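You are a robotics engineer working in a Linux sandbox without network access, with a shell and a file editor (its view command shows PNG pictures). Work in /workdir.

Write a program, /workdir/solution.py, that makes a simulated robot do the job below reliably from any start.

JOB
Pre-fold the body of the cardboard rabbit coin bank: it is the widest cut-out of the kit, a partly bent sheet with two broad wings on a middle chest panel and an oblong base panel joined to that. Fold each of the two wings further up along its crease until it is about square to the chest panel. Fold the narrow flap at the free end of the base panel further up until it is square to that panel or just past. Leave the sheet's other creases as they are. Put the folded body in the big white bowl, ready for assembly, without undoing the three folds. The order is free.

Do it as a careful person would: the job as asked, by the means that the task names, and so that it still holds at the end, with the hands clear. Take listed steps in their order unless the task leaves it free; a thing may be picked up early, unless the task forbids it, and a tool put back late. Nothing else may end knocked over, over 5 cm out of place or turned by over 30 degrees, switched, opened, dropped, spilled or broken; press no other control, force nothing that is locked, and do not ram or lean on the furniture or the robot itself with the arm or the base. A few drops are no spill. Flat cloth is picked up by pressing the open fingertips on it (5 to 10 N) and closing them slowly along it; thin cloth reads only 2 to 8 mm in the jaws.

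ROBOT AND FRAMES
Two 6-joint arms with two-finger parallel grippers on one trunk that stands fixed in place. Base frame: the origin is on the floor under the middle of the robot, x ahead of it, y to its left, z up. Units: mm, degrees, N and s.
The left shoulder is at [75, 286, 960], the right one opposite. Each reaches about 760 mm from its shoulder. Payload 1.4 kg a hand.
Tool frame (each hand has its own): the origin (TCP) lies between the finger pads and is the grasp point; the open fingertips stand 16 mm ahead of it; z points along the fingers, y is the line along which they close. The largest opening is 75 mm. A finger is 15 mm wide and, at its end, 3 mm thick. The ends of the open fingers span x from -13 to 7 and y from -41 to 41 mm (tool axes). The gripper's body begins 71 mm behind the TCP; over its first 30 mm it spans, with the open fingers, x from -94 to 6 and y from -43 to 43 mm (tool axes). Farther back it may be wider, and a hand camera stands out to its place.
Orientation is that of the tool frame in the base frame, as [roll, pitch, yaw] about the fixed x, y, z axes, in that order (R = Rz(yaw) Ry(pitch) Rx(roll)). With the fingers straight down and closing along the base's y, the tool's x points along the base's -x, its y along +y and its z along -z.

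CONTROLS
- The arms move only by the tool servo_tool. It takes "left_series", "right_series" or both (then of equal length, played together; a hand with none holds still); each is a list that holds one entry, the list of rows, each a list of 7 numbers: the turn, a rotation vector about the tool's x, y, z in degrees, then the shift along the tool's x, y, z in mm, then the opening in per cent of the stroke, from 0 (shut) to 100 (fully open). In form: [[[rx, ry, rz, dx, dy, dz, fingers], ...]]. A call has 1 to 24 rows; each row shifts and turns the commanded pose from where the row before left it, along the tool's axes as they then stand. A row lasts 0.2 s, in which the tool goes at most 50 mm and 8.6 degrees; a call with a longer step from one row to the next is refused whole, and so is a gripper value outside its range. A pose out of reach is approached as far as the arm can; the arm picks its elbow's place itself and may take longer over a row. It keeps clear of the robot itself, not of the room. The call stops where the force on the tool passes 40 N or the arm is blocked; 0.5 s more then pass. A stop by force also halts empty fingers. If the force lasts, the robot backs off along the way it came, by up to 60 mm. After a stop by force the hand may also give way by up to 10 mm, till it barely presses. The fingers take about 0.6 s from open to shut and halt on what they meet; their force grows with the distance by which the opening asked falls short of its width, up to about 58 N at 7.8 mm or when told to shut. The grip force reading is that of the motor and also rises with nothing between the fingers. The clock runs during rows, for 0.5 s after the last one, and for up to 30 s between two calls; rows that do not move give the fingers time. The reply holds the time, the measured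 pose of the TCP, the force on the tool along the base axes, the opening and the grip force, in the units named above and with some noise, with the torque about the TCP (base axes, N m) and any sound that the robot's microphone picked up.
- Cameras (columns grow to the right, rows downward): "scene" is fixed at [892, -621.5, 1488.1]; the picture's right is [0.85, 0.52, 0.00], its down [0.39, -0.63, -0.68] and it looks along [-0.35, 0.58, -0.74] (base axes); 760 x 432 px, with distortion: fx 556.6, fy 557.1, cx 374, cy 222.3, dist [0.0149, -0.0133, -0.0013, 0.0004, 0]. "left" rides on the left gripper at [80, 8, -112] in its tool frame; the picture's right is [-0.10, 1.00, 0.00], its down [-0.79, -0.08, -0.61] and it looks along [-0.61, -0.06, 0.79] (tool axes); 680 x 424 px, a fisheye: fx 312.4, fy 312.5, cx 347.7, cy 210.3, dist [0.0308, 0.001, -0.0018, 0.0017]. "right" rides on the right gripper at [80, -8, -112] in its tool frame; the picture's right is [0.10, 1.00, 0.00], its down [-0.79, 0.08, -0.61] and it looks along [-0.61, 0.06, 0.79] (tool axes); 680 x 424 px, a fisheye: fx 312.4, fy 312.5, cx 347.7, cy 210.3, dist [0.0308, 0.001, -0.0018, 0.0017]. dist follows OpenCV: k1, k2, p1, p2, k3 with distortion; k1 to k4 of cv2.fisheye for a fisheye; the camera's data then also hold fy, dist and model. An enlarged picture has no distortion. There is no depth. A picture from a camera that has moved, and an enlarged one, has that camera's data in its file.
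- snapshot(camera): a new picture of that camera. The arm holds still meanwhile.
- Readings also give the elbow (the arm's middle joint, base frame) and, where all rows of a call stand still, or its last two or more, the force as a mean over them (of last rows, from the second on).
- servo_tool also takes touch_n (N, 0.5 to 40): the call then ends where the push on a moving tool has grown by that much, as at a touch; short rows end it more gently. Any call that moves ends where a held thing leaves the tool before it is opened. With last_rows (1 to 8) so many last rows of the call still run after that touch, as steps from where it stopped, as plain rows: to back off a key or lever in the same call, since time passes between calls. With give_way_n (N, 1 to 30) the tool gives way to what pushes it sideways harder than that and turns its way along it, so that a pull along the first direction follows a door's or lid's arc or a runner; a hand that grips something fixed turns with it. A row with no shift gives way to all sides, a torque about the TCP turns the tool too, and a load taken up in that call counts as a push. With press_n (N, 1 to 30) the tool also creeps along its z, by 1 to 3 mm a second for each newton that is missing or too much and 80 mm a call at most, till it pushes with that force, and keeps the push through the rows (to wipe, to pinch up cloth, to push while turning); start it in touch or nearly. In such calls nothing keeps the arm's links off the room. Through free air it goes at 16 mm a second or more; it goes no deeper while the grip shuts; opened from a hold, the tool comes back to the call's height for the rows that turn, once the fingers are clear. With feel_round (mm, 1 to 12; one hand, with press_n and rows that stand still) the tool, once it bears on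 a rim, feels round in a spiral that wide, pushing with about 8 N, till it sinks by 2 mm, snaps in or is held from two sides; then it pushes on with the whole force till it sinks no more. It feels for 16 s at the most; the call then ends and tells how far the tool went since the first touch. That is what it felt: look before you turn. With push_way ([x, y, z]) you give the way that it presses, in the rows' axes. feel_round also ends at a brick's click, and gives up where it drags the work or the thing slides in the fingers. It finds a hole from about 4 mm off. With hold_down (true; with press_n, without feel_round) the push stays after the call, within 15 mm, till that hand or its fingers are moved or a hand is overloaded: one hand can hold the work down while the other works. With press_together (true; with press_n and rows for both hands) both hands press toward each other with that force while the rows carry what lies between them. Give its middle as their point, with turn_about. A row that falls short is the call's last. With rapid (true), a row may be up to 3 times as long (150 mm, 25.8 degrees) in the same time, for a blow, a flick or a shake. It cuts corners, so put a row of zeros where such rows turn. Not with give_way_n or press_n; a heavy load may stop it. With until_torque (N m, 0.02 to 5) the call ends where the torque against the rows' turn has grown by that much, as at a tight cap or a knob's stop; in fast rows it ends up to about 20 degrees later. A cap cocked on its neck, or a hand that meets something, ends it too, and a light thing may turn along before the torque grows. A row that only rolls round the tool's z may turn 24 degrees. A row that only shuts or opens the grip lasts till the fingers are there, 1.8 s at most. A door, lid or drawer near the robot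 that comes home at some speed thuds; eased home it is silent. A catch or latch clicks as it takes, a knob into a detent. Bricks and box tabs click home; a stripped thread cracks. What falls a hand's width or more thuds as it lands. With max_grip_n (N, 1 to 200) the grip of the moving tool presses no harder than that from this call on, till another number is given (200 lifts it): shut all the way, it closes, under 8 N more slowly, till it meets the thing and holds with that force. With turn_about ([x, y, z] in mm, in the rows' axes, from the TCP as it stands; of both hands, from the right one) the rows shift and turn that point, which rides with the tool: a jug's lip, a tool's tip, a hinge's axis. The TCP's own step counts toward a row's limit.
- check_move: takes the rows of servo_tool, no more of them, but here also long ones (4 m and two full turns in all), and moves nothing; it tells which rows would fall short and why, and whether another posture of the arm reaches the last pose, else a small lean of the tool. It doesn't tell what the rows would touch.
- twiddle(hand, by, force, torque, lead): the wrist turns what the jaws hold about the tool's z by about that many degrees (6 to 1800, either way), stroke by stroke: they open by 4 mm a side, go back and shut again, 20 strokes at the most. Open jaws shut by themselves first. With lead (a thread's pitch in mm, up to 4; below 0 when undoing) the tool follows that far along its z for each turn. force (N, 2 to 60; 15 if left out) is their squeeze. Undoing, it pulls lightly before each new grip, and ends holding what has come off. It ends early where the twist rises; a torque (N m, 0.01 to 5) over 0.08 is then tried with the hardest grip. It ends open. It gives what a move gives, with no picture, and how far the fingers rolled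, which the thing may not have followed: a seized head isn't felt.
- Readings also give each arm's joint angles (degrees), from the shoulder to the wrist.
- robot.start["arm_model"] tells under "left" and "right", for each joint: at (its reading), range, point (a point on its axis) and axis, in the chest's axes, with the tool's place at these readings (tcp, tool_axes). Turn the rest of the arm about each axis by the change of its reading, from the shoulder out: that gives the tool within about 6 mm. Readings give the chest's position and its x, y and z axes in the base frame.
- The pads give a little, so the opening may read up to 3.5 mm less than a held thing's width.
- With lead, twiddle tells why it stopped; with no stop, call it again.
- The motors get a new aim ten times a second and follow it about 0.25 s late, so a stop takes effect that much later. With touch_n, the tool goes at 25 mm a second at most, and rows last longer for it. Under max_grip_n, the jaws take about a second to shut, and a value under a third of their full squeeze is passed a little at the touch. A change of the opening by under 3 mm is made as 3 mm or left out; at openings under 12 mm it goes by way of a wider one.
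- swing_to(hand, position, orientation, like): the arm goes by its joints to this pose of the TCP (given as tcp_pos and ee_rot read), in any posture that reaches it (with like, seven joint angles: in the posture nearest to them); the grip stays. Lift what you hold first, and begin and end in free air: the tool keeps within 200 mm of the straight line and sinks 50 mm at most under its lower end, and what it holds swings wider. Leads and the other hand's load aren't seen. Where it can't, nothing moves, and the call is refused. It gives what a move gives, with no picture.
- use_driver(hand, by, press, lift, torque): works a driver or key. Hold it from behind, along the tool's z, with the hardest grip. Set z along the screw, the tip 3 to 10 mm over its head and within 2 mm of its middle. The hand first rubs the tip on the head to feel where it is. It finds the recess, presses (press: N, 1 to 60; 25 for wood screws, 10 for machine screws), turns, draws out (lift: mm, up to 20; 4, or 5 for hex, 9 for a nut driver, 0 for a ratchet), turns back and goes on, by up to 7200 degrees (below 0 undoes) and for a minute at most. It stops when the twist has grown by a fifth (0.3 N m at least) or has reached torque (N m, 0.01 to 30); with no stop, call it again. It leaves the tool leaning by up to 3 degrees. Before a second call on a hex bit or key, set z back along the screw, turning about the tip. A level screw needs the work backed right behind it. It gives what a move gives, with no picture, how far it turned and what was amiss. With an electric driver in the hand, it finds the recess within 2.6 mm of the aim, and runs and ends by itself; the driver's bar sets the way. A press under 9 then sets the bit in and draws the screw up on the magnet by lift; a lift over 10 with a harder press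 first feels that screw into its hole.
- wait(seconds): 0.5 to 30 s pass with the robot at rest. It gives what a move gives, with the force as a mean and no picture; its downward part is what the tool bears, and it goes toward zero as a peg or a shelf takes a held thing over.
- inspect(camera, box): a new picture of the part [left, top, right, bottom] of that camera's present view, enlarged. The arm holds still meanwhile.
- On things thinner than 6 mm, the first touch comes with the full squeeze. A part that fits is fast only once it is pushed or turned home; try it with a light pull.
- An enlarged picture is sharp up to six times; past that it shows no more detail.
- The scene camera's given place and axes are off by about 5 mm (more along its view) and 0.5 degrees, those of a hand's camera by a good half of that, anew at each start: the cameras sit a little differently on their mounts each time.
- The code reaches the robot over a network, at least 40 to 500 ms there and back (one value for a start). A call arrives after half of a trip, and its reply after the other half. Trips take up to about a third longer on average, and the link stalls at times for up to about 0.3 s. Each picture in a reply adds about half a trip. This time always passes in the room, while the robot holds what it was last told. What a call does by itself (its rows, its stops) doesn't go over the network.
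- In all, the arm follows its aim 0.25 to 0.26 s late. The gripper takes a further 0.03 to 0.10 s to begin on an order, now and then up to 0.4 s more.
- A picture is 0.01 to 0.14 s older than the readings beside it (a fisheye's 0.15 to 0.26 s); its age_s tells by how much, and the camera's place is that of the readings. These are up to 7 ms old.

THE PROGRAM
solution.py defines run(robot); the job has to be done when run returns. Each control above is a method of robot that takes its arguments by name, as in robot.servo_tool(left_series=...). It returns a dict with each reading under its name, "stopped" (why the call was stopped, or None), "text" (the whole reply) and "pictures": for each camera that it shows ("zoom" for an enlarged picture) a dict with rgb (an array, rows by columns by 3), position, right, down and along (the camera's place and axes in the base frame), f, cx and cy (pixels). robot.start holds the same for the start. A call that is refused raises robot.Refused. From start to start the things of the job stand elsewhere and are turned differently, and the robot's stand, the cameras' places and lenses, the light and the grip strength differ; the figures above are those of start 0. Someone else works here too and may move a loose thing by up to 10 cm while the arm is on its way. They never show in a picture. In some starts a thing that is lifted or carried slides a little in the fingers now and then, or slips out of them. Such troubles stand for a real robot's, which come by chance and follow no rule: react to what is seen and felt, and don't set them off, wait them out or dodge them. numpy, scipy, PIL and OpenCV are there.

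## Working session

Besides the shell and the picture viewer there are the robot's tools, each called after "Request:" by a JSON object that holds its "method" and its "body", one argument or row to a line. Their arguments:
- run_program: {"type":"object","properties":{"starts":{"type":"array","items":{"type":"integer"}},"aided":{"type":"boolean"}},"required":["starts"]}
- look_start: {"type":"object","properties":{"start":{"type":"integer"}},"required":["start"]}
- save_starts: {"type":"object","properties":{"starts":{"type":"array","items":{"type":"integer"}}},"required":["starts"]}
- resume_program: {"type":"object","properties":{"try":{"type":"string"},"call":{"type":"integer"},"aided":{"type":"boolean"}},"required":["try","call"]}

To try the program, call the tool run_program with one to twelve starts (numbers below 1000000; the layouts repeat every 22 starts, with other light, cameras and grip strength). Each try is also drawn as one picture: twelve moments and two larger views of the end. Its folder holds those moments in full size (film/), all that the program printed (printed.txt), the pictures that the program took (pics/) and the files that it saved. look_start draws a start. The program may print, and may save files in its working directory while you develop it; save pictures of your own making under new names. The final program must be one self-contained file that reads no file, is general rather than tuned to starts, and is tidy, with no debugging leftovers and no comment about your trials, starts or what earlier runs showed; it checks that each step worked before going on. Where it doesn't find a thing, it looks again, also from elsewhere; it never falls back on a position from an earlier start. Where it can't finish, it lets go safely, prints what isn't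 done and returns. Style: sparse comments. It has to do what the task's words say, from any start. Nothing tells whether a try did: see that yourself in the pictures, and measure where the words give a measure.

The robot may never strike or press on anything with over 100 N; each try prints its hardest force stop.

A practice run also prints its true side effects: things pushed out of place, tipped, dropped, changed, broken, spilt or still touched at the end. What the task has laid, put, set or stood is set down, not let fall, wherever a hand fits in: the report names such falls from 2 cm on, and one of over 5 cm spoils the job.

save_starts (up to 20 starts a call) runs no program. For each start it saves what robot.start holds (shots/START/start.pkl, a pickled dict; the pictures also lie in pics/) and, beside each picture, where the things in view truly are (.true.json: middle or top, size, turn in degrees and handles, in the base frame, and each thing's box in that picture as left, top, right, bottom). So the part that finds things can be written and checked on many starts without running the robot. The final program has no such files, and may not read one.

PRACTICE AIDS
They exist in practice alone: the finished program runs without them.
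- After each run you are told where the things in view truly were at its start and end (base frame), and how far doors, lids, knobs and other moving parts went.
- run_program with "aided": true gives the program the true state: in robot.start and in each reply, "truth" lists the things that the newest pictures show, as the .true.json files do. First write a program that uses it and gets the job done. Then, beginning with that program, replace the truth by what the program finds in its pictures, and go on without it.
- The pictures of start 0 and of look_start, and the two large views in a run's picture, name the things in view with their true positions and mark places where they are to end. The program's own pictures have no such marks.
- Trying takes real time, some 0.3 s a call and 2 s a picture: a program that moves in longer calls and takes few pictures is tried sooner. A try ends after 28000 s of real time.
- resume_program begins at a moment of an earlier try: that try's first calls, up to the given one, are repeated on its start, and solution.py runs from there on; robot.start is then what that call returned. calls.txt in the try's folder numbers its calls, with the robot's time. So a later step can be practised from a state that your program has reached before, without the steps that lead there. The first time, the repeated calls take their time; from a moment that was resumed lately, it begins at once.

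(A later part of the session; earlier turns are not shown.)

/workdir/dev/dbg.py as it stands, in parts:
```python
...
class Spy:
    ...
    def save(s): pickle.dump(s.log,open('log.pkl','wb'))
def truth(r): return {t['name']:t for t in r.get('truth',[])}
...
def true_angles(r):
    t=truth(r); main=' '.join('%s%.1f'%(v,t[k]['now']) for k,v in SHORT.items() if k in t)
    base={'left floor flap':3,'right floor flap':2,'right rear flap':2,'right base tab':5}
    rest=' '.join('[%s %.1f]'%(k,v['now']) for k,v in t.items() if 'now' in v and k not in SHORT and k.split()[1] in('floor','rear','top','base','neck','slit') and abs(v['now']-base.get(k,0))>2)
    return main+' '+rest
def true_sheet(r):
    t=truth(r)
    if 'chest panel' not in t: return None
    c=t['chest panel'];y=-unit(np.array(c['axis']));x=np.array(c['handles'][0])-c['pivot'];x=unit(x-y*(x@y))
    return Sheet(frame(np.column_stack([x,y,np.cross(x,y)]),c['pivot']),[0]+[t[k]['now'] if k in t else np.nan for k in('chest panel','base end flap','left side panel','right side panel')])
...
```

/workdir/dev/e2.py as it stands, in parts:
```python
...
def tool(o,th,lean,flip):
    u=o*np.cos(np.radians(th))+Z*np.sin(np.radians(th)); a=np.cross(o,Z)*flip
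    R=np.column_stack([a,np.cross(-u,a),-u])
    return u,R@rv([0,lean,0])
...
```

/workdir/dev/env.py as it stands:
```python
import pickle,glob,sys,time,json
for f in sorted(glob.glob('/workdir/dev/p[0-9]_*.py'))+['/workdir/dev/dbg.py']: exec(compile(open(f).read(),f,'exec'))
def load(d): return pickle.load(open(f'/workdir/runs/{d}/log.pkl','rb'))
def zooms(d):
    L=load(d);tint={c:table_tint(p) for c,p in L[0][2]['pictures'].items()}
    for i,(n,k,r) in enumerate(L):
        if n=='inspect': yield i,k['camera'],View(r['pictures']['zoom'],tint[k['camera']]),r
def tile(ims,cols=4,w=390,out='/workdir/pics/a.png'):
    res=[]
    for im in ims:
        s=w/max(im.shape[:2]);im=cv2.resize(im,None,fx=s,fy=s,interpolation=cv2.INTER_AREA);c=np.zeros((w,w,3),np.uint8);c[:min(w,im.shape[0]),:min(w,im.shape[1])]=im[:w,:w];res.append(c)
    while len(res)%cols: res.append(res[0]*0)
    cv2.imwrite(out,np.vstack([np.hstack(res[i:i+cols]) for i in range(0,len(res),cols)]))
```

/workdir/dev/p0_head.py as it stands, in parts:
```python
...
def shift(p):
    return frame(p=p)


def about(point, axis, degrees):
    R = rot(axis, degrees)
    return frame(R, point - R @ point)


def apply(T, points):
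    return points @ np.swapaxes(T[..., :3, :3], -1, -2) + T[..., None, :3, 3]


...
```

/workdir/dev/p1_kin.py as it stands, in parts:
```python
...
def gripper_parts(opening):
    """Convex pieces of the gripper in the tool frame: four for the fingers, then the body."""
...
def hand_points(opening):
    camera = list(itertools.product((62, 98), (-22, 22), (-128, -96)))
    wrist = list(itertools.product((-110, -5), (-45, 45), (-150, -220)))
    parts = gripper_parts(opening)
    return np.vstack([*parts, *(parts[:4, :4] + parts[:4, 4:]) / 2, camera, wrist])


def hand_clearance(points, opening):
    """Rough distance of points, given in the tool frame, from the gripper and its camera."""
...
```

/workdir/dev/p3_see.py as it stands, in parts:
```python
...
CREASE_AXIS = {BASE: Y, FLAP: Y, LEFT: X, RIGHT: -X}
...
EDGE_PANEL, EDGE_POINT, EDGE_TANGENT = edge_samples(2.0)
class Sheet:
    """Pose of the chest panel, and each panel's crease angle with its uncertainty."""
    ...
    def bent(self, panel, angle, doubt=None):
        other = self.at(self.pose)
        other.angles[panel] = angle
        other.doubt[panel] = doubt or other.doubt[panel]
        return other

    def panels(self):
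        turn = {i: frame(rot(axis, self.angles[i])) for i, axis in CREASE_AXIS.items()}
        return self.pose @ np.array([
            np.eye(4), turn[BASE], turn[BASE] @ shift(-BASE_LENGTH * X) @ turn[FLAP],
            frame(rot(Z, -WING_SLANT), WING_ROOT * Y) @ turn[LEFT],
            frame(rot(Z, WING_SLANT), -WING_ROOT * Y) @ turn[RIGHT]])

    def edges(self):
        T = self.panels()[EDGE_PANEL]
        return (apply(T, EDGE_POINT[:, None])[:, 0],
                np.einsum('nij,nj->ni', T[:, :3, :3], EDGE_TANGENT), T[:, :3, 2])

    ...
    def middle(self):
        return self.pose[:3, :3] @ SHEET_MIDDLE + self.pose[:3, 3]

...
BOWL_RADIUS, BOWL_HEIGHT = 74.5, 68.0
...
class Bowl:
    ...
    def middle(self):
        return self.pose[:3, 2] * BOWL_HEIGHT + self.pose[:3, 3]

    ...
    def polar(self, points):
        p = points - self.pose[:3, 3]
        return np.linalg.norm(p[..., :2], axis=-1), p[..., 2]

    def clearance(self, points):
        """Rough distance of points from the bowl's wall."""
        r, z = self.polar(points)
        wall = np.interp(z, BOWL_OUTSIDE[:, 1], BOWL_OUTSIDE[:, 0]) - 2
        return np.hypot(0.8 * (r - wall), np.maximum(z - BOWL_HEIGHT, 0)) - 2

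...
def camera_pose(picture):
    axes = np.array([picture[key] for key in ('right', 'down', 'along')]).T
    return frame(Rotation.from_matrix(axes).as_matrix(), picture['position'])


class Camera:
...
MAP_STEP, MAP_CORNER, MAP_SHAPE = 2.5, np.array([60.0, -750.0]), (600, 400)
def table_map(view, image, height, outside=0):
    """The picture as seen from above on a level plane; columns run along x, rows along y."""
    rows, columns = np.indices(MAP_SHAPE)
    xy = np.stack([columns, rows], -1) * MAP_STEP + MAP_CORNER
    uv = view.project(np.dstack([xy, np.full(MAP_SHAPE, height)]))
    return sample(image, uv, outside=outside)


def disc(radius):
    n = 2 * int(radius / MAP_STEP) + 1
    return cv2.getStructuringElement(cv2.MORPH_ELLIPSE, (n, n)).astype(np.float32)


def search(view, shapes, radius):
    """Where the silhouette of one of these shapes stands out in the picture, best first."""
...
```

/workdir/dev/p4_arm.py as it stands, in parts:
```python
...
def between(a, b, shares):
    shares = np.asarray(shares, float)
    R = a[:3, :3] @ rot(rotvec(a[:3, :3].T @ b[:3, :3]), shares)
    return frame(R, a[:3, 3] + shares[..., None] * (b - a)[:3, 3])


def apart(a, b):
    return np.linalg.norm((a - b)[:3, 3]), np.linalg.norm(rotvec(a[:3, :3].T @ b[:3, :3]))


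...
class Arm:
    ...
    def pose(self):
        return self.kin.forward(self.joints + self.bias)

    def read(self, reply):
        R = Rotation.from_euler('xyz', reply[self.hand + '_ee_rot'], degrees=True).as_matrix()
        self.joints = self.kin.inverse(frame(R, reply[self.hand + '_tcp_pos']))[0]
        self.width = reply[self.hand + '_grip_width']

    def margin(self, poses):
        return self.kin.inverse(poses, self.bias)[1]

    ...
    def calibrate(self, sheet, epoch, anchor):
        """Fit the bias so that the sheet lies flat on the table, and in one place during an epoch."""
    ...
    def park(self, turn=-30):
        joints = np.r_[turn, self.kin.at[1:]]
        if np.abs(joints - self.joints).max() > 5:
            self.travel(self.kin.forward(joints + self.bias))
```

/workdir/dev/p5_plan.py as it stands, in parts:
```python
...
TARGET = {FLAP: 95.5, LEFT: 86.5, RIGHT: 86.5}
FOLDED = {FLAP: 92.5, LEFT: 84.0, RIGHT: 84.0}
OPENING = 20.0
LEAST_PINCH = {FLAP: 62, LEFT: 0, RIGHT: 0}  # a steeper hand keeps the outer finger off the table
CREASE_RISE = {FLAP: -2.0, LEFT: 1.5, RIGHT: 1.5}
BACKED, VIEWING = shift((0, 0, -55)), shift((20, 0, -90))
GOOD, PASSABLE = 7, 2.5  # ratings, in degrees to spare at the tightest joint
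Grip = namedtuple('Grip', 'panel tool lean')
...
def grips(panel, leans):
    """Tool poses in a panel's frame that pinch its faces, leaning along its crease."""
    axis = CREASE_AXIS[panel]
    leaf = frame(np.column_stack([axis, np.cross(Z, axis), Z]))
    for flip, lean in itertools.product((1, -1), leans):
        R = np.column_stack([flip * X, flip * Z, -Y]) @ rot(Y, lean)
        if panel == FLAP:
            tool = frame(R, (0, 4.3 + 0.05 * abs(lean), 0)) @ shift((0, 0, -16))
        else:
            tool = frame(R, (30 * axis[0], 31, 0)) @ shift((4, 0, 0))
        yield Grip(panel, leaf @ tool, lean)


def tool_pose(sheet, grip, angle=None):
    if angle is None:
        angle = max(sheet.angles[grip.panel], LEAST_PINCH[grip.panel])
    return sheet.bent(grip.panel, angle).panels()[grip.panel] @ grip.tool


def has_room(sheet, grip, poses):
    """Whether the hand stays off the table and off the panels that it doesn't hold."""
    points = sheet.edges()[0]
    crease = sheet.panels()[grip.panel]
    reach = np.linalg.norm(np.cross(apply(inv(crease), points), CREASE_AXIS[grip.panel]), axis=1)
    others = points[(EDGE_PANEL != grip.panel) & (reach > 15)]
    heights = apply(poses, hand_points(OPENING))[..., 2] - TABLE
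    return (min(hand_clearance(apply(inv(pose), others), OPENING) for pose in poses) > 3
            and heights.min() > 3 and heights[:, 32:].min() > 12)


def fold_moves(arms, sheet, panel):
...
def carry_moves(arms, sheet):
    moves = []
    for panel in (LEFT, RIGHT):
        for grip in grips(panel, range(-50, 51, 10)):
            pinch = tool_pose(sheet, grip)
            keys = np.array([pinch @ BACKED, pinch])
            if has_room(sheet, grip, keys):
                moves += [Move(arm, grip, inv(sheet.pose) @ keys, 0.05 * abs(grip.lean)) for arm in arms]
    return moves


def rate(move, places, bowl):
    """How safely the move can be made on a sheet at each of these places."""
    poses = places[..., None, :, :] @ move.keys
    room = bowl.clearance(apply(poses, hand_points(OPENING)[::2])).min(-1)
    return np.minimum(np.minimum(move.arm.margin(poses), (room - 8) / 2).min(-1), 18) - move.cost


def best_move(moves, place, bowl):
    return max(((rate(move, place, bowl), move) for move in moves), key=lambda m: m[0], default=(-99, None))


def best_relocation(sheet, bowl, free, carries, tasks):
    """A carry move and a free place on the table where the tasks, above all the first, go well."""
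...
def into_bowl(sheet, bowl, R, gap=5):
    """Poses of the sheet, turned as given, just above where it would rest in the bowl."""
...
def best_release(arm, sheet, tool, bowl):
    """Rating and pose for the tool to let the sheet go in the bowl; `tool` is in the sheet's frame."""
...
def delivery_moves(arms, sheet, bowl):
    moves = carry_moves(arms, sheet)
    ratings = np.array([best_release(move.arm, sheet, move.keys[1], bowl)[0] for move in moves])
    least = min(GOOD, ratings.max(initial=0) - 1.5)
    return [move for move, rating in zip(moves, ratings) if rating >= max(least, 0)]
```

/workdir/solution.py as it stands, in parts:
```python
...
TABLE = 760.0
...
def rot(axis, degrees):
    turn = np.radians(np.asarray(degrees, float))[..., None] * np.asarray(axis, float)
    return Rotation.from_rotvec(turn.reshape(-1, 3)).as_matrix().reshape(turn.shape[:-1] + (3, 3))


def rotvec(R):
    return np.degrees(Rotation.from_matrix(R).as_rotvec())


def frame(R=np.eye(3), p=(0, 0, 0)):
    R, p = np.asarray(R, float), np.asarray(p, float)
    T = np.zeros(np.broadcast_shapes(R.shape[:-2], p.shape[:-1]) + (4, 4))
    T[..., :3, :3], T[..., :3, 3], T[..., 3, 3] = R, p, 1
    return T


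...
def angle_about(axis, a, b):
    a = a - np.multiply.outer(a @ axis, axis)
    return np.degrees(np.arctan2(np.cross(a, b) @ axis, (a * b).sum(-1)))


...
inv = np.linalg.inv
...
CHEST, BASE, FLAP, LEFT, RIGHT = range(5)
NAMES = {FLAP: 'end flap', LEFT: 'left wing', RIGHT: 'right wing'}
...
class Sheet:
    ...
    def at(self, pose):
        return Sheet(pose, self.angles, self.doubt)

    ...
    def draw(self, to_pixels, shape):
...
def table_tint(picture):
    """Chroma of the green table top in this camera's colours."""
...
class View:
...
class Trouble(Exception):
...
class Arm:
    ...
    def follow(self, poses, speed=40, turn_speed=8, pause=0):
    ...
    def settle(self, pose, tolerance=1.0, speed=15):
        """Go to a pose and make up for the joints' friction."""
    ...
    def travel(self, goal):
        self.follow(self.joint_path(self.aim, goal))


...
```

```bash
cd /workdir/dev; cat > t2.py <<'E'
exec(open('env.py').read())
S=Sheet(shift((400,0,RESTING)))
for panel,sheet in((FLAP,S),(LEFT,S.bent(FLAP,95)),(RIGHT,S.bent(FLAP,95).bent(LEFT,86))):
  for grip in grips(panel,(0,15,-15,30,-30)):
    peak=TARGET[panel]+22
    pinch, end = tool_pose(sheet, grip), tool_pose(sheet, grip, peak)
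    keys = np.array([pinch @ BACKED, pinch, tool_pose(sheet, grip, 85), end, end @ BACKED])
    points = sheet.edges()[0]
    crease = sheet.panels()[grip.panel]
    reach = np.linalg.norm(np.cross(apply(inv(crease), points), CREASE_AXIS[grip.panel]), axis=1)
    others = points[(EDGE_PANEL != grip.panel) & (reach > 15)]
    h = apply(keys, hand_points(OPENING))[..., 2] - TABLE
    print(panel,grip.lean,np.array([hand_clearance(apply(inv(pose), others), OPENING) for pose in keys]),h.min(1),h[:,32:].min(1))
E
python3 t2.py
```

```text
2 0 [57.  27.  27.2  7.7 33.5] [58.9  7.2 11.3  3.5 48.3] [73.8 22.1 28.2 15.6 60.3]
2 15 [50.  23.  24.  -2.9 23.6] [56.6  6.7 10.8  3.1 46.3] [67.9 17.9 23.7 11.9 55.2]
2 -15 [49.8 24.  25.  21.6 26.3] [56.4  6.5 10.5  2.9 46.1] [70.8 20.8 26.8 14.4 57.7]
2 30 [44.5 26.4 19.7 -8.2 15.1] [51.1  6.3 10.3 -3.4 35.4] [56.1 11.3 18.4 -3.4 35.4]
2 -30 [44.  28.1 23.1  9.1 20.9] [50.6  5.8  9.8  2.3 41.1] [63.4 18.6 24.4 12.5 51.3]
2 0 [57.  27.  27.2  7.7 33.5] [58.9  7.2 11.3  3.5 48.3] [73.8 22.1 28.2 15.6 60.3]
2 15 [50.  23.  24.  -2.9 23.6] [56.6  6.7 10.8  3.1 46.3] [67.9 17.9 23.7 11.9 55.2]
2 -15 [49.8 24.  25.  21.6 26.3] [56.4  6.5 10.5  2.9 46.1] [70.8 20.8 26.8 14.4 57.7]
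2 30 [44.5 26.4 19.7 -8.2 15.1] [51.1  6.3 10.3 -3.4 35.4] [56.1 11.3 18.4 -3.4 35.4]
2 -30 [44.  28.1 23.1  9.1 20.9] [50.6  5.8  9.8  2.3 41.1] [63.4 18.6 24.4 12.5 51.3]
3 0 [75.1 25.8 19.  18.4 37.6] [40.9  2.1 14.6 10.9 63. ] [50.8 11.9 31.3 26.  78.2]
3 15 [73.6 31.9 24.2 17.6 39.3] [39.8  2.3 14.9 11.1 61.5] [46.9  9.3 27.7 22.5 72.9]
3 -15 [69.6 31.5 21.8 13.8 35. ] [38.2  0.6 12.6  8.9 59.3] [47.6 10.  28.7 23.5 73.9]
3 30 [63.4 37.5 26.  12.9 40.5] [24.2 -9.5 16.3 12.4 57.6] [24.2 -9.5 24.2 18.5 63.7]
3 -30 [55.9 33.2 22.9 13.8 29.5] [33.7  0.  11.8  8.1 53.3] [41.9  8.3 26.2 21.1 66.3]
3 0 [74.7 26.5 16.4 11.8 41.3] [40.9  2.1 14.6 10.9 63. ] [50.8 11.9 31.3 26.  78.2]
3 15 [69.6 31.5 21.8 11.7 38.3] [39.8  2.3 14.9 11.1 61.5] [46.9  9.3 27.7 22.5 72.9]
3 -15 [65.9 24.3 18.1 15.5 43.6] [38.2  0.6 12.6  8.9 59.3] [47.6 10.  28.7 23.5 73.9]
3 30 [58.  33.2 22.9  9.4 31.9] [24.2 -9.5 16.3 12.4 57.6] [24.2 -9.5 24.2 18.5 63.7]
3 -30 [63.4 32.8 23.4 17.  39.5] [33.7  0.  11.8  8.1 53.3] [41.9  8.3 26.2 21.1 66.3]
4 0 [61.2 26.5 16.4 -3.5 14.9] [40.9  2.1 14.6 10.9 63. ] [50.8 11.9 31.3 26.  78.2]
4 15 [50.6 31.5 14.1 -8.  13.8] [39.8  2.3 14.9 11.1 61.5] [46.9  9.3 27.7 22.5 72.9]
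4 -15 [65.9 24.3 18.1  1.6 18.9] [38.2  0.6 12.6  8.9 59.3] [47.6 10.  28.7 23.5 73.9]
4 30 [ 43.3  33.2  10.1 -11.6   9.8] [24.2 -9.5 16.3 12.4 57.6] [24.2 -9.5 24.2 18.5 63.7]
4 -30 [63.4 30.1 23.4  4.9 23.5] [33.7  0.  11.8  8.1 53.3] [41.9  8.3 26.2 21.1 66.3]
4 0 [61.2 25.8 19.   1.2 13.3] [40.9  2.1 14.6 10.9 63. ] [50.8 11.9 31.3 26.  78.2]
4 15 [66.6 25.7 24.   7.  15.8] [39.8  2.3 14.9 11.1 61.5] [46.9  9.3 27.7 22.5 72.9]
4 -15 [50.6 31.5 19.5 -2.   9.9] [38.2  0.6 12.6  8.9 59.3] [47.6 10.  28.7 23.5 73.9]
4 30 [63.4 30.1 19.9 12.9 20. ] [24.2 -9.5 16.3 12.4 57.6] [24.2 -9.5 24.2 18.5 63.7]
4 -30 [38.4 33.2 14.8 -2.1  6.2] [33.7  0.  11.8  8.1 53.3] [41.9  8.3 26.2 21.1 66.3]
```

```bash
cd /workdir/dev; python3 - <<'E'
s=open('p5_plan.py').read()
s=s.replace("(30 * axis[0], 31, 0)","(30 * axis[0], 35, 0)")
s=s.replace("def has_room(sheet, grip, poses):","def has_room(sheet, grip, poses, opening=OPENING):")
s=s.replace("hand_points(OPENING))[..., 2] - TABLE","hand_points(opening))[..., 2] - TABLE")
s=s.replace("others), OPENING) for pose in poses) > 3\n            and heights.min() > 3 and heights[:, 32:].min() > 12)","others), opening) for pose in poses) > 3\n            and heights.min() > 2 and heights[:, 32:].min() > 10)")
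s=s.replace("""        keys = np.array([pinch @ BACKED, pinch, tool_pose(sheet, grip, 85), end, end @ BACKED])
        if has_room(sheet, grip, keys):""","""        keys = np.array([pinch @ BACKED, pinch, tool_pose(sheet, grip, TARGET[panel]), end @ BACKED, end])
        if has_room(sheet, grip, keys[:4]) and has_room(sheet, grip, keys[4:], 0):""")
open('p5_plan.py','w').write(s)
E
python3 t.py
```

```text
378 0 [20, 16, 16, 40] ['-15 l end  l-15 f1', '16 l left l-15 f-1', '1 r righ l-30 f1', '17 r righ l-20 f1'] 0.3
   -> l left l-30 f-1 16 16 [0.7 2.5] -30 ['14 r end  l-15 f-1', '15 l left l-30 f-1', '15 r righ l-30 f1', '17 r righ l-20 f1'] 0.7
   release 9.5 [ 1.3  0.1 42.8] [  0.4 -10.1 -30.6]
378 -50 [20, 16, 16, 41] ['-6 r end  l-15 f-1', '15 l left l-30 f-1', '1 r righ l-30 f1', '18 r left l-10 f-1'] 0.3
   -> l left l-30 f-1 16 16 [0.7 2.5] -30 ['14 r end  l-15 f-1', '15 l left l-30 f-1', '16 r righ l-15 f1', '18 r righ l-10 f1'] 0.7
   release 9.0 [ 8.8 -2.  44.5] [ -2.7 -20.5 -50.9]
428 0 [20, 16, 16, 14] ['-14 l end  l15 f-1', '15 l left l-30 f-1', '1 r righ l-30 f1', '16 r righ l-30 f1'] 0.3
   -> l left l-30 f-1 16 16 [-47.3   2.5] -30 ['14 r end  l-15 f-1', '15 l left l-30 f-1', '15 r righ l-30 f1', '16 r righ l-30 f1'] 0.6
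   release 9.0 [ 7.2  5.4 44.5] [  6.  -19.   -1.4]
428 -100 [20, 16, 16, 22] ['-9 r end  l15 f1', '2 l left l-30 f-1', '1 r righ l-30 f1', '17 r left l-20 f-1'] 0.3
   -> l left l-30 f-1 16 13 [-22.3   2.5] -30 ['14 r end  l-15 f-1', '11 l left l-30 f-1', '16 r righ l-15 f1', '17 r left l-20 f-1'] 0.5
   release 9.0 [ 9.   0.5 43.1] [  0.9 -20.4  41. ]
478 0 [20, 16, 16, 8] ['-44 l end  l15 f-1', '15 l left l-30 f-1', '1 r righ l-30 f1', '16 r righ l-40 f1'] 0.3
   -> l left l-30 f-1 16 16 [-72.3 -47.5] -30 ['14 r end  l-15 f-1', '15 l left l-30 f-1', '15 r righ l-30 f1', '16 r righ l-40 f1'] 0.5
   release 9.0 [ 7.2  5.4 44.5] [  6.  -19.   -1.4]
528 -50 [20, 16, 16, 2] ['-74 r end  l15 f1', '-19 l left l-30 f-1', '1 r righ l-30 f1', '16 r left l-50 f-1'] 0.3
   -> l left l-30 f-1 16 16 [-122.3    2.5] -30 ['14 r end  l-15 f-1', '15 l left l-30 f-1', '15 r righ l-30 f1', '16 r righ l-50 f1'] 0.4
   release 9.0 [ 8.9  1.1 44.5] [  0.9 -20.2 -31.1]Traceback (most recent call last):
  File "/workdir/dev/t.py", line 9, in <module>
    print(x,y,[len(t) for t in T],['%.0f %s'%(a,d(m)) for a,m in(best_move(t,S.pose,B) for t in T)],'%.1f'%(t1-t0))
                                                ~^^^
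  File "/workdir/dev/t.py", line 4, in d
    def d(m): return '%s %s l%d f%d'%(m.arm.hand[0],NAMES[m.grip.panel][:4],m.grip.lean,np.sign(m.grip.tool[2,1]))
                                      ^^^^^
AttributeError: 'NoneType' object has no attribute 'arm'
```

```bash
cd /workdir/dev; cat > t2.py <<'E'
exec(open('env.py').read())
class R: pass
r=R();r.start=pickle.load(open(f'../shots/0/start.pkl','rb'));arm=Arm(r,'right')
print(arm.kin.range)
sheet=Sheet(shift((450,-100,RESTING)),(0,8,95,86,86))
for bx,by in ((780,-200),(730,-150),(820,-150)):
  bowl=Bowl(shift((bx,by,TABLE)));print(bx,by)
  for grip in grips(LEFT,(30,40,50,55,60,70,-40,-50,-60,-70)):
    pinch=tool_pose(sheet,grip);tool=inv(sheet.pose)@pinch
    tips = np.array([0, 10, -10, 20, -20,30,-30])
    Rr = rot((sheet.pose @ tool)[:3, 1], tips) @ sheet.pose[:3, :3]
    places = into_bowl(sheet, bowl, Rr)
    poses = about(bowl.middle(), Z, np.arange(0, 360, 10))[:, None] @ places @ tool
    keys = np.array([poses, shift(55 * Z) @ poses])
    room = bowl.clearance(apply(poses, hand_points(OPENING))).min(-1)
    m=arm.margin(keys).min(0)
    if m.max()>0: print(grip.lean,int(np.sign(grip.tool[2,1])),has_room(sheet,grip,np.array([pinch])),'%.0f'%(apply(pinch,hand_points(20))[32:,2].min()-TABLE),m.max(0),room[m.argmax(0),np.arange(7)],places[:,2,3]-TABLE)
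E
python3 t2.py
```

```text
[[-148.  173.]
 [ -88.  118.]
 [   2.  175.]
 [ -88.   88.]
 [   2.  178.]
 [-118.  118.]]
780 -200
-40 1 True 29 [ -60.6  -95.7  -28.4 -132.1    1.7 -156.8   11.8] [13.1 13.6 11.2 16.8  5.5 16.6  3.1] [42.2 42.7 44.9 43.1 44.8 43.1 47.7]
-50 1 True 18 [ -28.6  -61.5    1.6  -97.1   12.1 -132.5   16.1] [11.8 13.3  8.7 16.1  4.2 16.7 -0.5] [42.2 42.7 44.9 43.1 44.8 43.1 47.7]
-60 1 False -6 [  1.6 -29.5  12.2 -62.6  16.6 -97.8  16.9] [ 9.  13.2  7.1 15.7  1.4 16.  -1.2] [42.2 42.7 44.9 43.1 44.8 43.1 47.7]
-70 1 False -29 [ 12.2   1.   16.9 -30.4  17.4 -63.4  15. ] [ 7.  11.5  3.3 15.6 -1.3 15.5 -1.1] [42.2 42.7 44.9 43.1 44.8 43.1 47.7]
-40 -1 True 29 [ -84.3 -119.3  -51.9 -145.7  -25.2 -154.6    1.4] [14.1 15.7 13.  12.3 15.1 11.8 15. ] [42.2 44.9 42.7 44.8 43.1 47.7 43.1]
-50 -1 True 18 [ -52.4  -84.8  -24.3 -115.7    0.6 -145.6    9.3] [13.5 14.9 12.8 13.8 15.3 12.5  9.4] [42.2 44.9 42.7 44.8 43.1 47.7 43.1]
-60 -1 False -6 [ -24.7  -52.9    1.1  -81.7    8.8 -115.    10.9] [12.7 14.2 12.9 13.3  9.8 13.5  5. ] [42.2 44.9 42.7 44.8 43.1 47.7 43.1]
-70 -1 False -29 [  0.7 -25.1   9.  -50.   10.4 -80.8   8.9] [10.2 13.5  7.  12.7  3.6 13.9  1.3] [42.2 44.9 42.7 44.8 43.1 47.7 43.1]
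730 -150
-40 1 True 29 [ -27.4  -61.     4.1  -94.9   15.4 -118.3   21.7] [13.1 13.6 11.2 16.8  5.5 16.6  3.1] [42.2 42.7 44.9 43.1 44.8 43.1 47.7]
-50 1 True 18 [  4.1 -28.4  15.4 -62.5  21.9 -95.2  25. ] [11.8 13.3  8.7 16.1  4.2 16.7 -0.5] [42.2 42.7 44.9 43.1 44.8 43.1 47.7]
-60 1 False -6 [ 15.3   3.6  22.  -29.4  25.3 -63.   25.1] [ 9.  13.2  7.1 15.7  1.4 16.  -1.2] [42.2 42.7 44.9 43.1 44.8 43.1 47.7]
-70 1 False -29 [ 21.9  15.   25.6   3.   25.3 -30.1  16.7] [ 7.  11.5  3.3 15.6 -1.3 15.5 -1.1] [42.2 42.7 44.9 43.1 44.8 43.1 47.7]
-40 -1 True 29 [ -50.2  -83.1  -19.4 -107.5    6.2 -116.1   15.4] [14.1 15.7 13.  12.3 15.1 11.8 15. ] [42.2 44.9 42.7 44.8 43.1 47.7 43.1]
-50 -1 True 18 [ -19.7  -50.7    6.7  -79.6   15.  -107.5   19.9] [13.5 14.9 12.8 13.8 15.3 12.5  9.4] [42.2 44.9 42.7 44.8 43.1 47.7 43.1]
-60 -1 False -6 [  6.5 -20.   15.3 -47.6  19.6 -79.1  21. ] [12.7 14.2 12.9 13.3  9.8 13.5  5. ] [42.2 44.9 42.7 44.8 43.1 47.7 43.1]
-70 -1 False -29 [ 15.1   6.3  19.7 -17.5  20.6 -47.   18.6] [10.2 13.5  7.  12.7  3.6 13.9  1.3] [42.2 44.9 42.7 44.8 43.1 47.7 43.1]
820 -150
-60 1 False -6 [ -39.8  -69.   -17.4 -104.1   -0.7 -142.2    1.1] [ 9.  13.2  7.1 15.7  1.4 16.  -1.2] [42.2 42.7 44.9 43.1 44.8 43.1 47.7]
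-70 1 False -29 [ -17.6  -40.5    0.3  -70.     2.  -104.9   -3.8] [ 7.  11.5  3.3 15.6 -1.3 15.5 -1.1] [42.2 42.7 44.9 43.1 44.8 43.1 47.7]
```

```bash
cd /workdir/dev; python3 - <<'E'
s=open('p5_plan.py').read()
s=s.replace("""        if panel == FLAP:
            tool = frame(R, (0, 4.3 + 0.05 * abs(lean), 0)) @ shift((0, 0, -16))
        else:
            tool = frame(R, (30 * axis[0], 31, 0)) @ shift((4, 0, 0))
        yield Grip(panel, leaf @ tool, lean)
""".replace("31, 0","35, 0"),"""        tip = (0, 4.3 + 0.05 * abs(lean), 0) if panel == FLAP else (30 * axis[0], 19 + 0.004 * lean ** 2, 0)
        yield Grip(panel, leaf @ frame(R, tip) @ shift(-16 * Z), lean)
""")
s=s.replace("range(-50, 51, 10)","(0, 15, -15, 30, -30, -40, -48, -55)")
s=s.replace("gap=5","gap=9")
open('p5_plan.py','w').write(s)
s=open('p1_kin.py').read()
s=s.replace("(-110, -5), (-45, 45)","(-95, 0), (-45, 45)")
open('p1_kin.py','w').write(s)
E
python3 t.py
cat > p6_job.py <<'E'


# ---------------------------------------------------------------- the job

# Slack of a fit: mm along the table, mm in height, degrees of tilt, degrees of turn.
ON_TABLE, ROUGHLY, IN_HAND = (15, 0.5, 0.7, 10), (15, 15, 5, 10), (5, 5, 8, 8)
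HOLDING = 0.3  # least opening that the fingers read with card between them


def best_fit(view, guesses, slack, least, reaches=(10, 5, 2.5)):
    fits = [fit(view, guess, slack, reaches) for guess in guesses]
    fits = [(share, thing) for thing, share, length in fits if share >= least and length >= 100]
    return max(fits, key=lambda f: f[0], default=(0, None))[1]


def find_sheet(view, sheet, slack):
    shapes = [sheet.at(frame(rot(Z, turn), RESTING * Z)) for turn in range(0, 360, 15)]
    return best_fit(view, search(view, shapes, 60)[:4], slack, 0.62)


def find_bowl(view, slack):
    return best_fit(view, search(view, [Bowl(shift(TABLE * Z))], BOWL_RADIUS)[:3], slack, 0.5)


class Job:
    def __init__(self, robot):
        self.robot = robot
        self.arms = [Arm(robot, hand) for hand in ('left', 'right')]
        self.picture = robot.start['pictures']['scene']
        self.tint = table_tint(self.picture)
        self.sheet, self.bowl, self.bare = Sheet(np.eye(4)), None, np.zeros(MAP_SHAPE, np.float32)
        self.lost, self.just_moved, self.delivered = True, False, False
        self.epoch, self.anchor = 0, None
        self.active, self.held = None, None
        self.overbend = {FLAP: 10.0, LEFT: 13.0, RIGHT: 13.0}
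        self.folded = set()

    # ---- looking

    def scene(self, thing=None, border=20):
        if thing is None:
            picture = self.robot.snapshot(camera='scene')['pictures']['scene']
        else:
            box = Camera(self.picture, camera_pose(self.picture)).box(thing, border)
            picture = self.robot.inspect(camera='scene', box=box)['pictures']['zoom']
        hands = [part for arm in self.arms for part in apply(arm.pose, gripper_parts(arm.width))]
        return View(picture, camera_pose(picture), self.tint, hands)

    def survey(self):
        view = self.scene()
        sheet, bowl = find_sheet(view, self.sheet, ON_TABLE), find_bowl(view, ON_TABLE)
        if sheet is None or bowl is None:
            raise Trouble('not found')
        self.bare = np.maximum(self.bare, table_map(view, np.maximum(view.table, cv2.dilate(
            sheet.draw(view.project, view.shape), np.ones((9, 9)))), TABLE))
        self.sheet = best_fit(self.scene(sheet), [self.sheet.at(sheet.pose)], ON_TABLE, 0.7) or sheet
        self.bowl = best_fit(self.scene(bowl), [bowl], ON_TABLE, 0.5) or bowl
        self.bowl = Bowl(shift(np.r_[self.bowl.middle()[:2], TABLE]))
        self.disturbed(self.sheet.pose)
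        self.lost = False

    def disturbed(self, anchor=None):
        self.epoch, self.anchor = self.epoch + 1, anchor

    def free_table(self):
        bare = cv2.morphologyEx((self.bare > 0.5).astype(np.uint8), cv2.MORPH_CLOSE, np.ones((2, 2)))
        return cv2.filter2D(1.0 - bare, -1, disc(90)) < 12

    def look(self, arm):
        """Measure the sheet on the table with a hand's camera; returns how far it was from its known place."""
        known, found = self.sheet, None
        known.doubt = np.maximum(known.doubt, 1.0)
        if arm.sightings:
            found = best_fit(arm.view(known), [known], ROUGHLY, 0.75)
        if found is None:
            rough = find_sheet(arm.view(), known, ROUGHLY)
            found = rough and best_fit(arm.view(rough), [known.at(rough.pose)], ROUGHLY, 0.7)
        if found is None:
            self.lost = True
            raise Trouble('the body is not where it was')
        if apart(found.pose, known.pose)[0] > (20 if arm.sightings else 45):
            self.disturbed()
        self.sheet = arm.calibrate(found, self.epoch, self.anchor)
        return apart(self.sheet.pose, known.pose)[0]

    def check_hold(self, arm):
        """Make sure that the sheet is still in the fingers, and measure how it sits there."""
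        sheet = self.sheet.at(arm.pose @ self.held)
        if arm.width < HOLDING:
            raise Trouble('the body has slipped out')
        sheet = best_fit(arm.view(sheet), [sheet], IN_HAND, 0.6) or sheet
        self.sheet, self.held = self.sheet.at(sheet.pose), inv(arm.pose) @ sheet.pose

    # ---- handling

    def approach(self, move, angle=None):
        """Bring the hand over the sheet and look."""
        arm = move.arm
        for other in self.arms:
            if other is not arm:
                other.park()
        self.active, arm.opening = arm, OPENING
        arm.travel(tool_pose(self.sheet, move.grip, angle) @ VIEWING)
        self.look(arm)
        if rate(move, self.sheet.pose, self.bowl) < PASSABLE - 2:
            raise Trouble('the body lies elsewhere than planned')

    def pinch(self, move):
        arm, grip = move.arm, move.grip
        for _ in range(3):
            arm.settle(between(arm.pose, tool_pose(self.sheet, grip) @ BACKED, np.linspace(0.2, 1, 5)), 2.5, 25)
            if self.look(arm) < 12:
                break
        else:
            raise Trouble('the body keeps moving')
        pose = tool_pose(self.sheet, grip)
        arm.settle(between(pose @ BACKED, pose, np.linspace(0.1, 1, 7)))
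        for _ in range(2):
            if self.look(arm) > 8:
                raise Trouble('the body has shifted')
            pose = tool_pose(self.sheet, grip)
            miss = apart(arm.pose, pose)[0]
            if miss > 1.2:
                arm.settle([pose])
            if miss < 3:
                break
        self.disturbed()
        arm.grip(0)
        if arm.width < HOLDING:
            raise Trouble(f'the fingers have missed the {NAMES[grip.panel]}')

    def withdraw(self, arm):
        arm.grip(OPENING)
        self.held = None
        arm.follow(between(arm.pose, arm.pose @ BACKED, np.linspace(0.2, 1, 5)), 15)

    def fold(self, move):
        """Pinch a panel and roll it about its crease, a little farther each time, till it stays up."""
        arm, grip, panel = move.arm, move.grip, move.grip.panel
        self.approach(move, TARGET[panel] + 22)
        for _ in range(4):
            if self.sheet.angles[panel] >= FOLDED[panel]:
                self.folded.add(panel)
                return
            self.pinch(move)
            sheet, peak = self.sheet, TARGET[panel] + self.overbend[panel]

            def roll(a, b):
                angles = np.linspace(a, b, int(abs(b - a) / 4) + 2)[1:]
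                return [shift(CREASE_RISE[panel] * Z) @ tool_pose(sheet, grip, angle) for angle in angles]

            start, rest = max(sheet.angles[panel], LEAST_PINCH[panel]), peak - 19
            self.sheet = sheet.bent(panel, rest, 10)
            arm.settle(roll(start, peak - 5), 2)
            arm.settle(roll(peak - 5, peak))
            arm.follow(roll(peak, rest), 15)
            self.withdraw(arm)
            lookout = tool_pose(sheet, grip, TARGET[panel] + 22) @ VIEWING
            arm.follow(between(arm.pose, lookout, np.linspace(0.25, 1, 4)), pause=2)
            self.look(arm)
            springback = peak - self.sheet.angles[panel]
            if springback < 40:
                self.overbend[panel] = min(springback, self.overbend[panel] + 10, 35)

    def floor(self, points):
        near = self.bowl.polar(points)[0] < BOWL_RADIUS + 20
        return TABLE + 15 + BOWL_HEIGHT * near

    def pick_up(self, move):
        arm = move.arm
        self.approach(move)
        self.pinch(move)
        self.held = inv(arm.pose) @ self.sheet.pose
        arm.follow([shift(z * Z) @ arm.pose for z in (5, 10, 16)], 15, pause=2)
        self.check_hold(arm)

    def carry(self, arm, goal):
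        arm.travel(goal, self.floor, self.sheet.at(self.held).points())
        self.check_hold(arm)

    def relocate(self, tasks):
        move, place = best_relocation(self.sheet, self.bowl, self.free_table(),
                                      carry_moves(self.arms, self.sheet), tasks)
        arm = move.arm
        self.pick_up(move)
        place = frame(rot(Z, angle_about(Z, X, place[:3, 0] * (1, 1, 0))), np.r_[place[:2, 3], RESTING])
        self.carry(arm, shift(16 * Z) @ place @ inv(self.held))
        arm.settle([shift(z * Z) @ place @ inv(self.held) for z in (11, 6, 2)])
        self.sheet = self.sheet.at(place)
        self.withdraw(arm)
        self.look(arm)

    def deliver(self, move):
        arm = move.arm
        self.pick_up(move)
        rating, goal = best_release(arm, self.sheet, inv(self.held), self.bowl)
        self.carry(arm, shift(45 * Z) @ goal)
        view = self.scene(self.bowl, 45)
        bowl, seen = best_fit(view, [self.bowl], ON_TABLE, 0.5), best_fit(view, [self.sheet], (15, 0.5, 4, 4), 0.6)
        print('REL', rating, bowl and bowl.middle(), seen and seen.middle(), self.sheet.middle())
        if bowl and seen:
            offset = (bowl.middle() - self.bowl.middle() + self.sheet.middle() - seen.middle()) * (1, 1, 0)
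            self.bowl = Bowl(shift(offset) @ self.bowl.pose)
            goal = shift(offset) @ goal
        arm.settle([shift(z * Z) @ goal for z in (45, 35, 25, 15, 7, 0)])
        arm.grip(OPENING + 6)
        self.held = None
        arm.follow([shift(z * Z) @ arm.pose for z in (10, 20, 35, 55)], 15)
        arm.park()
        self.delivered = True

    def let_go(self):
        arm = self.active
        if arm:
            self.withdraw(arm)

    def next_step(self):
        if self.lost:
            self.survey()
        unfolded = [panel for panel in TARGET if panel not in self.folded]
        tasks, sheet = [], self.sheet
        for panel in unfolded:
            tasks.append(fold_moves(self.arms, sheet, panel))
            sheet = sheet.bent(panel, TARGET[panel])
        tasks.append(delivery_moves(self.arms, sheet, self.bowl))
        rating, move = best_move(tasks[0], self.sheet.pose, self.bowl)
        self.just_moved = rating < (PASSABLE if self.just_moved else GOOD)
        if self.just_moved:
            self.relocate([task for task in tasks if task])
        elif unfolded:
            self.fold(move)
        else:
            self.deliver(move)


def run(robot):
    job, troubles = Job(robot), 0
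    for _ in range(20):
        try:
            job.next_step()
        except (Trouble, robot.Refused) as trouble:
            print(trouble)
            troubles += 1
            job.let_go()
        if job.delivered or troubles > 2:
            break
E
cat > trace.py <<'E'


import time, traceback
_run=run; SPY=[None]; FITS=[]
def _t():
    for n,k,r in SPY[0].log[::-1]:
        if 'truth' in r and truth(r).get('chest panel'): return r
    return {}
def _clock():
    for n,k,r in SPY[0].log[::-1]:
        if 't' in r: return r['t']
def _wrap(cls,name,after=None,before=None):
    f=getattr(cls,name)
    def g(s,*a,**k):
        if before: before(s,*a)
        out=f(s,*a,**k)
        if after: after(s,out,*a)
        return out
    setattr(cls,name,g)
def _d(m): return '%s %s lean %d flip %d'%(m.arm.hand,NAMES[m.grip.panel],m.grip.lean,np.sign(m.grip.tool[2,1]))
def _p(T): return '%s %s'%(T[:3,3]-Z*TABLE,rotvec(T[:3,:3]))
def _truth():
    r=_t();S=true_sheet(r)
    return '' if S is None else '| true %s %s'%(_p(S.pose),true_angles(r))
_fit=fit
def fit(view,thing,slack,reaches):
    out=_fit(view,thing,slack,reaches);FITS.append('%.2f/%d'%out[1:]);FITLOG.append((len(SPY[0].log)-1,frame(view.axes,view.origin),type(thing).__name__,thing.pose,thing.angles,thing.doubt,out[0].pose,out[0].angles,out[1],out[2],getattr(view,'blockers',None)))
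    return out
FITLOG=[]
_vi=View.__init__
def _vinit(s,picture,pose,tint,blockers=()): _vi(s,picture,pose,tint,blockers); s.blockers=(tint,np.array(blockers))
View.__init__=_vinit
def _fits():
    s=' '.join(FITS);FITS.clear();return s
def _n(): return '#%d'%(len(SPY[0].log)-1)
_wrap(Job,'look',lambda s,o,arm:print(_n(),' look',_fits(),'d%.1f'%o,_p(s.sheet.pose),s.sheet.angles[1:],'+-',s.sheet.doubt[2:],'b',arm.bias,_truth()))
_wrap(Job,'survey',lambda s,o:print(_n(),'survey',_fits(),_p(s.sheet.pose),s.sheet.angles[1:],s.bowl.middle(),_truth()))
_wrap(Job,'check_hold',lambda s,o,arm:print(_n(),' hold',_fits(),'w',arm.width,_p(s.sheet.pose),_truth()))
_wrap(Job,'pinch',lambda s,o,m:print(_n(),' pinched w',m.arm.width,'miss',(inv(tool_pose(s.sheet,m.grip))@m.arm.pose)[:3,3],_truth()))
for _name in('fold','pick_up','deliver'):
    _wrap(Job,_name,before=lambda s,m,_name=_name:print(_n(),_name.upper(),'t',_clock(),_d(m),'rating %.1f'%rate(m,s.sheet.pose,s.bowl),s.overbend))
_wrap(Arm,'settle',lambda s,o,p,*a:VERBOSE and print(_n(),'   settled %.1f %.1f'%apart(s.pose,p[-1]),SPY[0].last.get(s.hand+'_contact_force'),_truth()))
VERBOSE=False
def run(robot):
    SPY[0]=Spy(robot);t0=time.process_time()
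    try: _run(SPY[0])
    except Exception: traceback.print_exc(file=__import__('sys').stdout)
    print('END',_n(),'t',_clock(),'cpu %.0f'%(time.process_time()-t0),_fits(),_truth())
    SPY[0].log.append(('fits',{},{'fits':FITLOG}));SPY[0].save()
E
cat > mk.sh <<'E'
#!/bin/bash
cd /workdir/dev
if [ "$1" = final ]; then cat p[0-9]_*.py > ../solution.py; else cat p[0-9]_*.py dbg.py trace.py > ../solution.py; [ "$1" = v ] && sed -i 's/^VERBOSE=False/VERBOSE=True/' ../solution.py; fi
python3 -c "import ast;ast.parse(open('/workdir/solution.py').read())" && wc -l ../solution.py
E
chmod +x mk.sh; ./mk.sh v
```

```text
378 0 [20, 16, 16, 39] ['-15 l end  l-15 f1', '16 l left l-15 f-1', '2 r righ l-30 f1', '17 r righ l-15 f1'] 0.2
   -> l left l-30 f-1 16 16 [0.7 2.5] -30 ['14 r end  l-15 f-1', '15 l left l-30 f-1', '15 r righ l-30 f1', '17 r righ l-15 f1'] 0.9
   release 9.0 [ 9.  -0.5 48.5] [ -0.9 -20.4 -41. ]
378 -50 [20, 16, 16, 40] ['-6 r end  l-15 f-1', '15 l left l-30 f-1', '2 r righ l-30 f1', '17 r left l-15 f-1'] 0.3
   -> l left l-30 f-1 16 16 [0.7 2.5] -30 ['14 r end  l-15 f-1', '15 l left l-30 f-1', '16 r righ l-15 f1', '17 r righ l-15 f1'] 1.0
   release 9.0 [ 7.2  5.4 48.5] [  6.  -19.   -1.4]
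428 0 [20, 16, 16, 24] ['-14 l end  l15 f-1', '15 l left l-30 f-1', '2 r righ l-30 f1', '16 r righ l-30 f1'] 0.2
   -> l left l-30 f-1 16 16 [-47.3   2.5] -30 ['14 r end  l-15 f-1', '15 l left l-30 f-1', '15 r righ l-30 f1', '16 r righ l-30 f1'] 0.8
   release 9.0 [ 7.2  5.4 48.5] [  6.  -19.   -1.4]
428 -100 [20, 16, 16, 22] ['-9 r end  l15 f1', '3 l left l-30 f-1', '2 r righ l-30 f1', '16 r left l-30 f-1'] 0.2
   -> l left l-40 f-1 16 16 [-22.3   2.5] -30 ['14 r end  l-15 f-1', '12 l left l-30 f-1', '16 r righ l-15 f1', '16 r left l30 f1'] 0.7
   release 7.8 [ 0.  -5.  46.2] [ 0. -0. 90.]
478 0 [20, 16, 16, 12] ['-44 l end  l15 f-1', '15 l left l-30 f-1', '2 r righ l-30 f1', '16 r righ l-40 f1'] 0.2
   -> l left l-30 f-1 16 16 [-72.3 -47.5] -30 ['14 r end  l-15 f-1', '15 l left l-30 f-1', '15 r righ l-30 f1', '16 r righ l-40 f1'] 0.7
   release 9.0 [ 7.2  5.4 48.5] [  6.  -19.   -1.4]
528 -50 [20, 16, 16, 8] ['-74 r end  l15 f1', '-16 l left l-30 f-1', '2 r righ l-30 f1', '16 r righ l-48 f1'] 0.2
   -> l left l-30 f-1 16 16 [-122.3    2.5] -30 ['14 r end  l-15 f-1', '15 l left l-30 f-1', '15 r righ l-30 f1', '16 r righ l-48 f1'] 0.7
   release 9.0 [ 8.9  1.1 48.5] [  0.9 -20.2 -31.1]
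578 -100 [20, 16, 16, 2] ['-110 r end  l15 f1', '-61 l left l15 f1', '2 r righ l-30 f1', '-264 r left l-55 f1'] 0.3
   -> r righ l-40 f1 11 16 [-120.5   54.3] -60 ['13 r end  l-15 f-1', '-114 l left l15 f1', '12 l righ l-30 f1', '7 r left l-55 f1'] 0.6
   release 8.8 [10.9  1.2 48.9] [  14.5   -3.2 -170.1]
1139 ../solution.py
```

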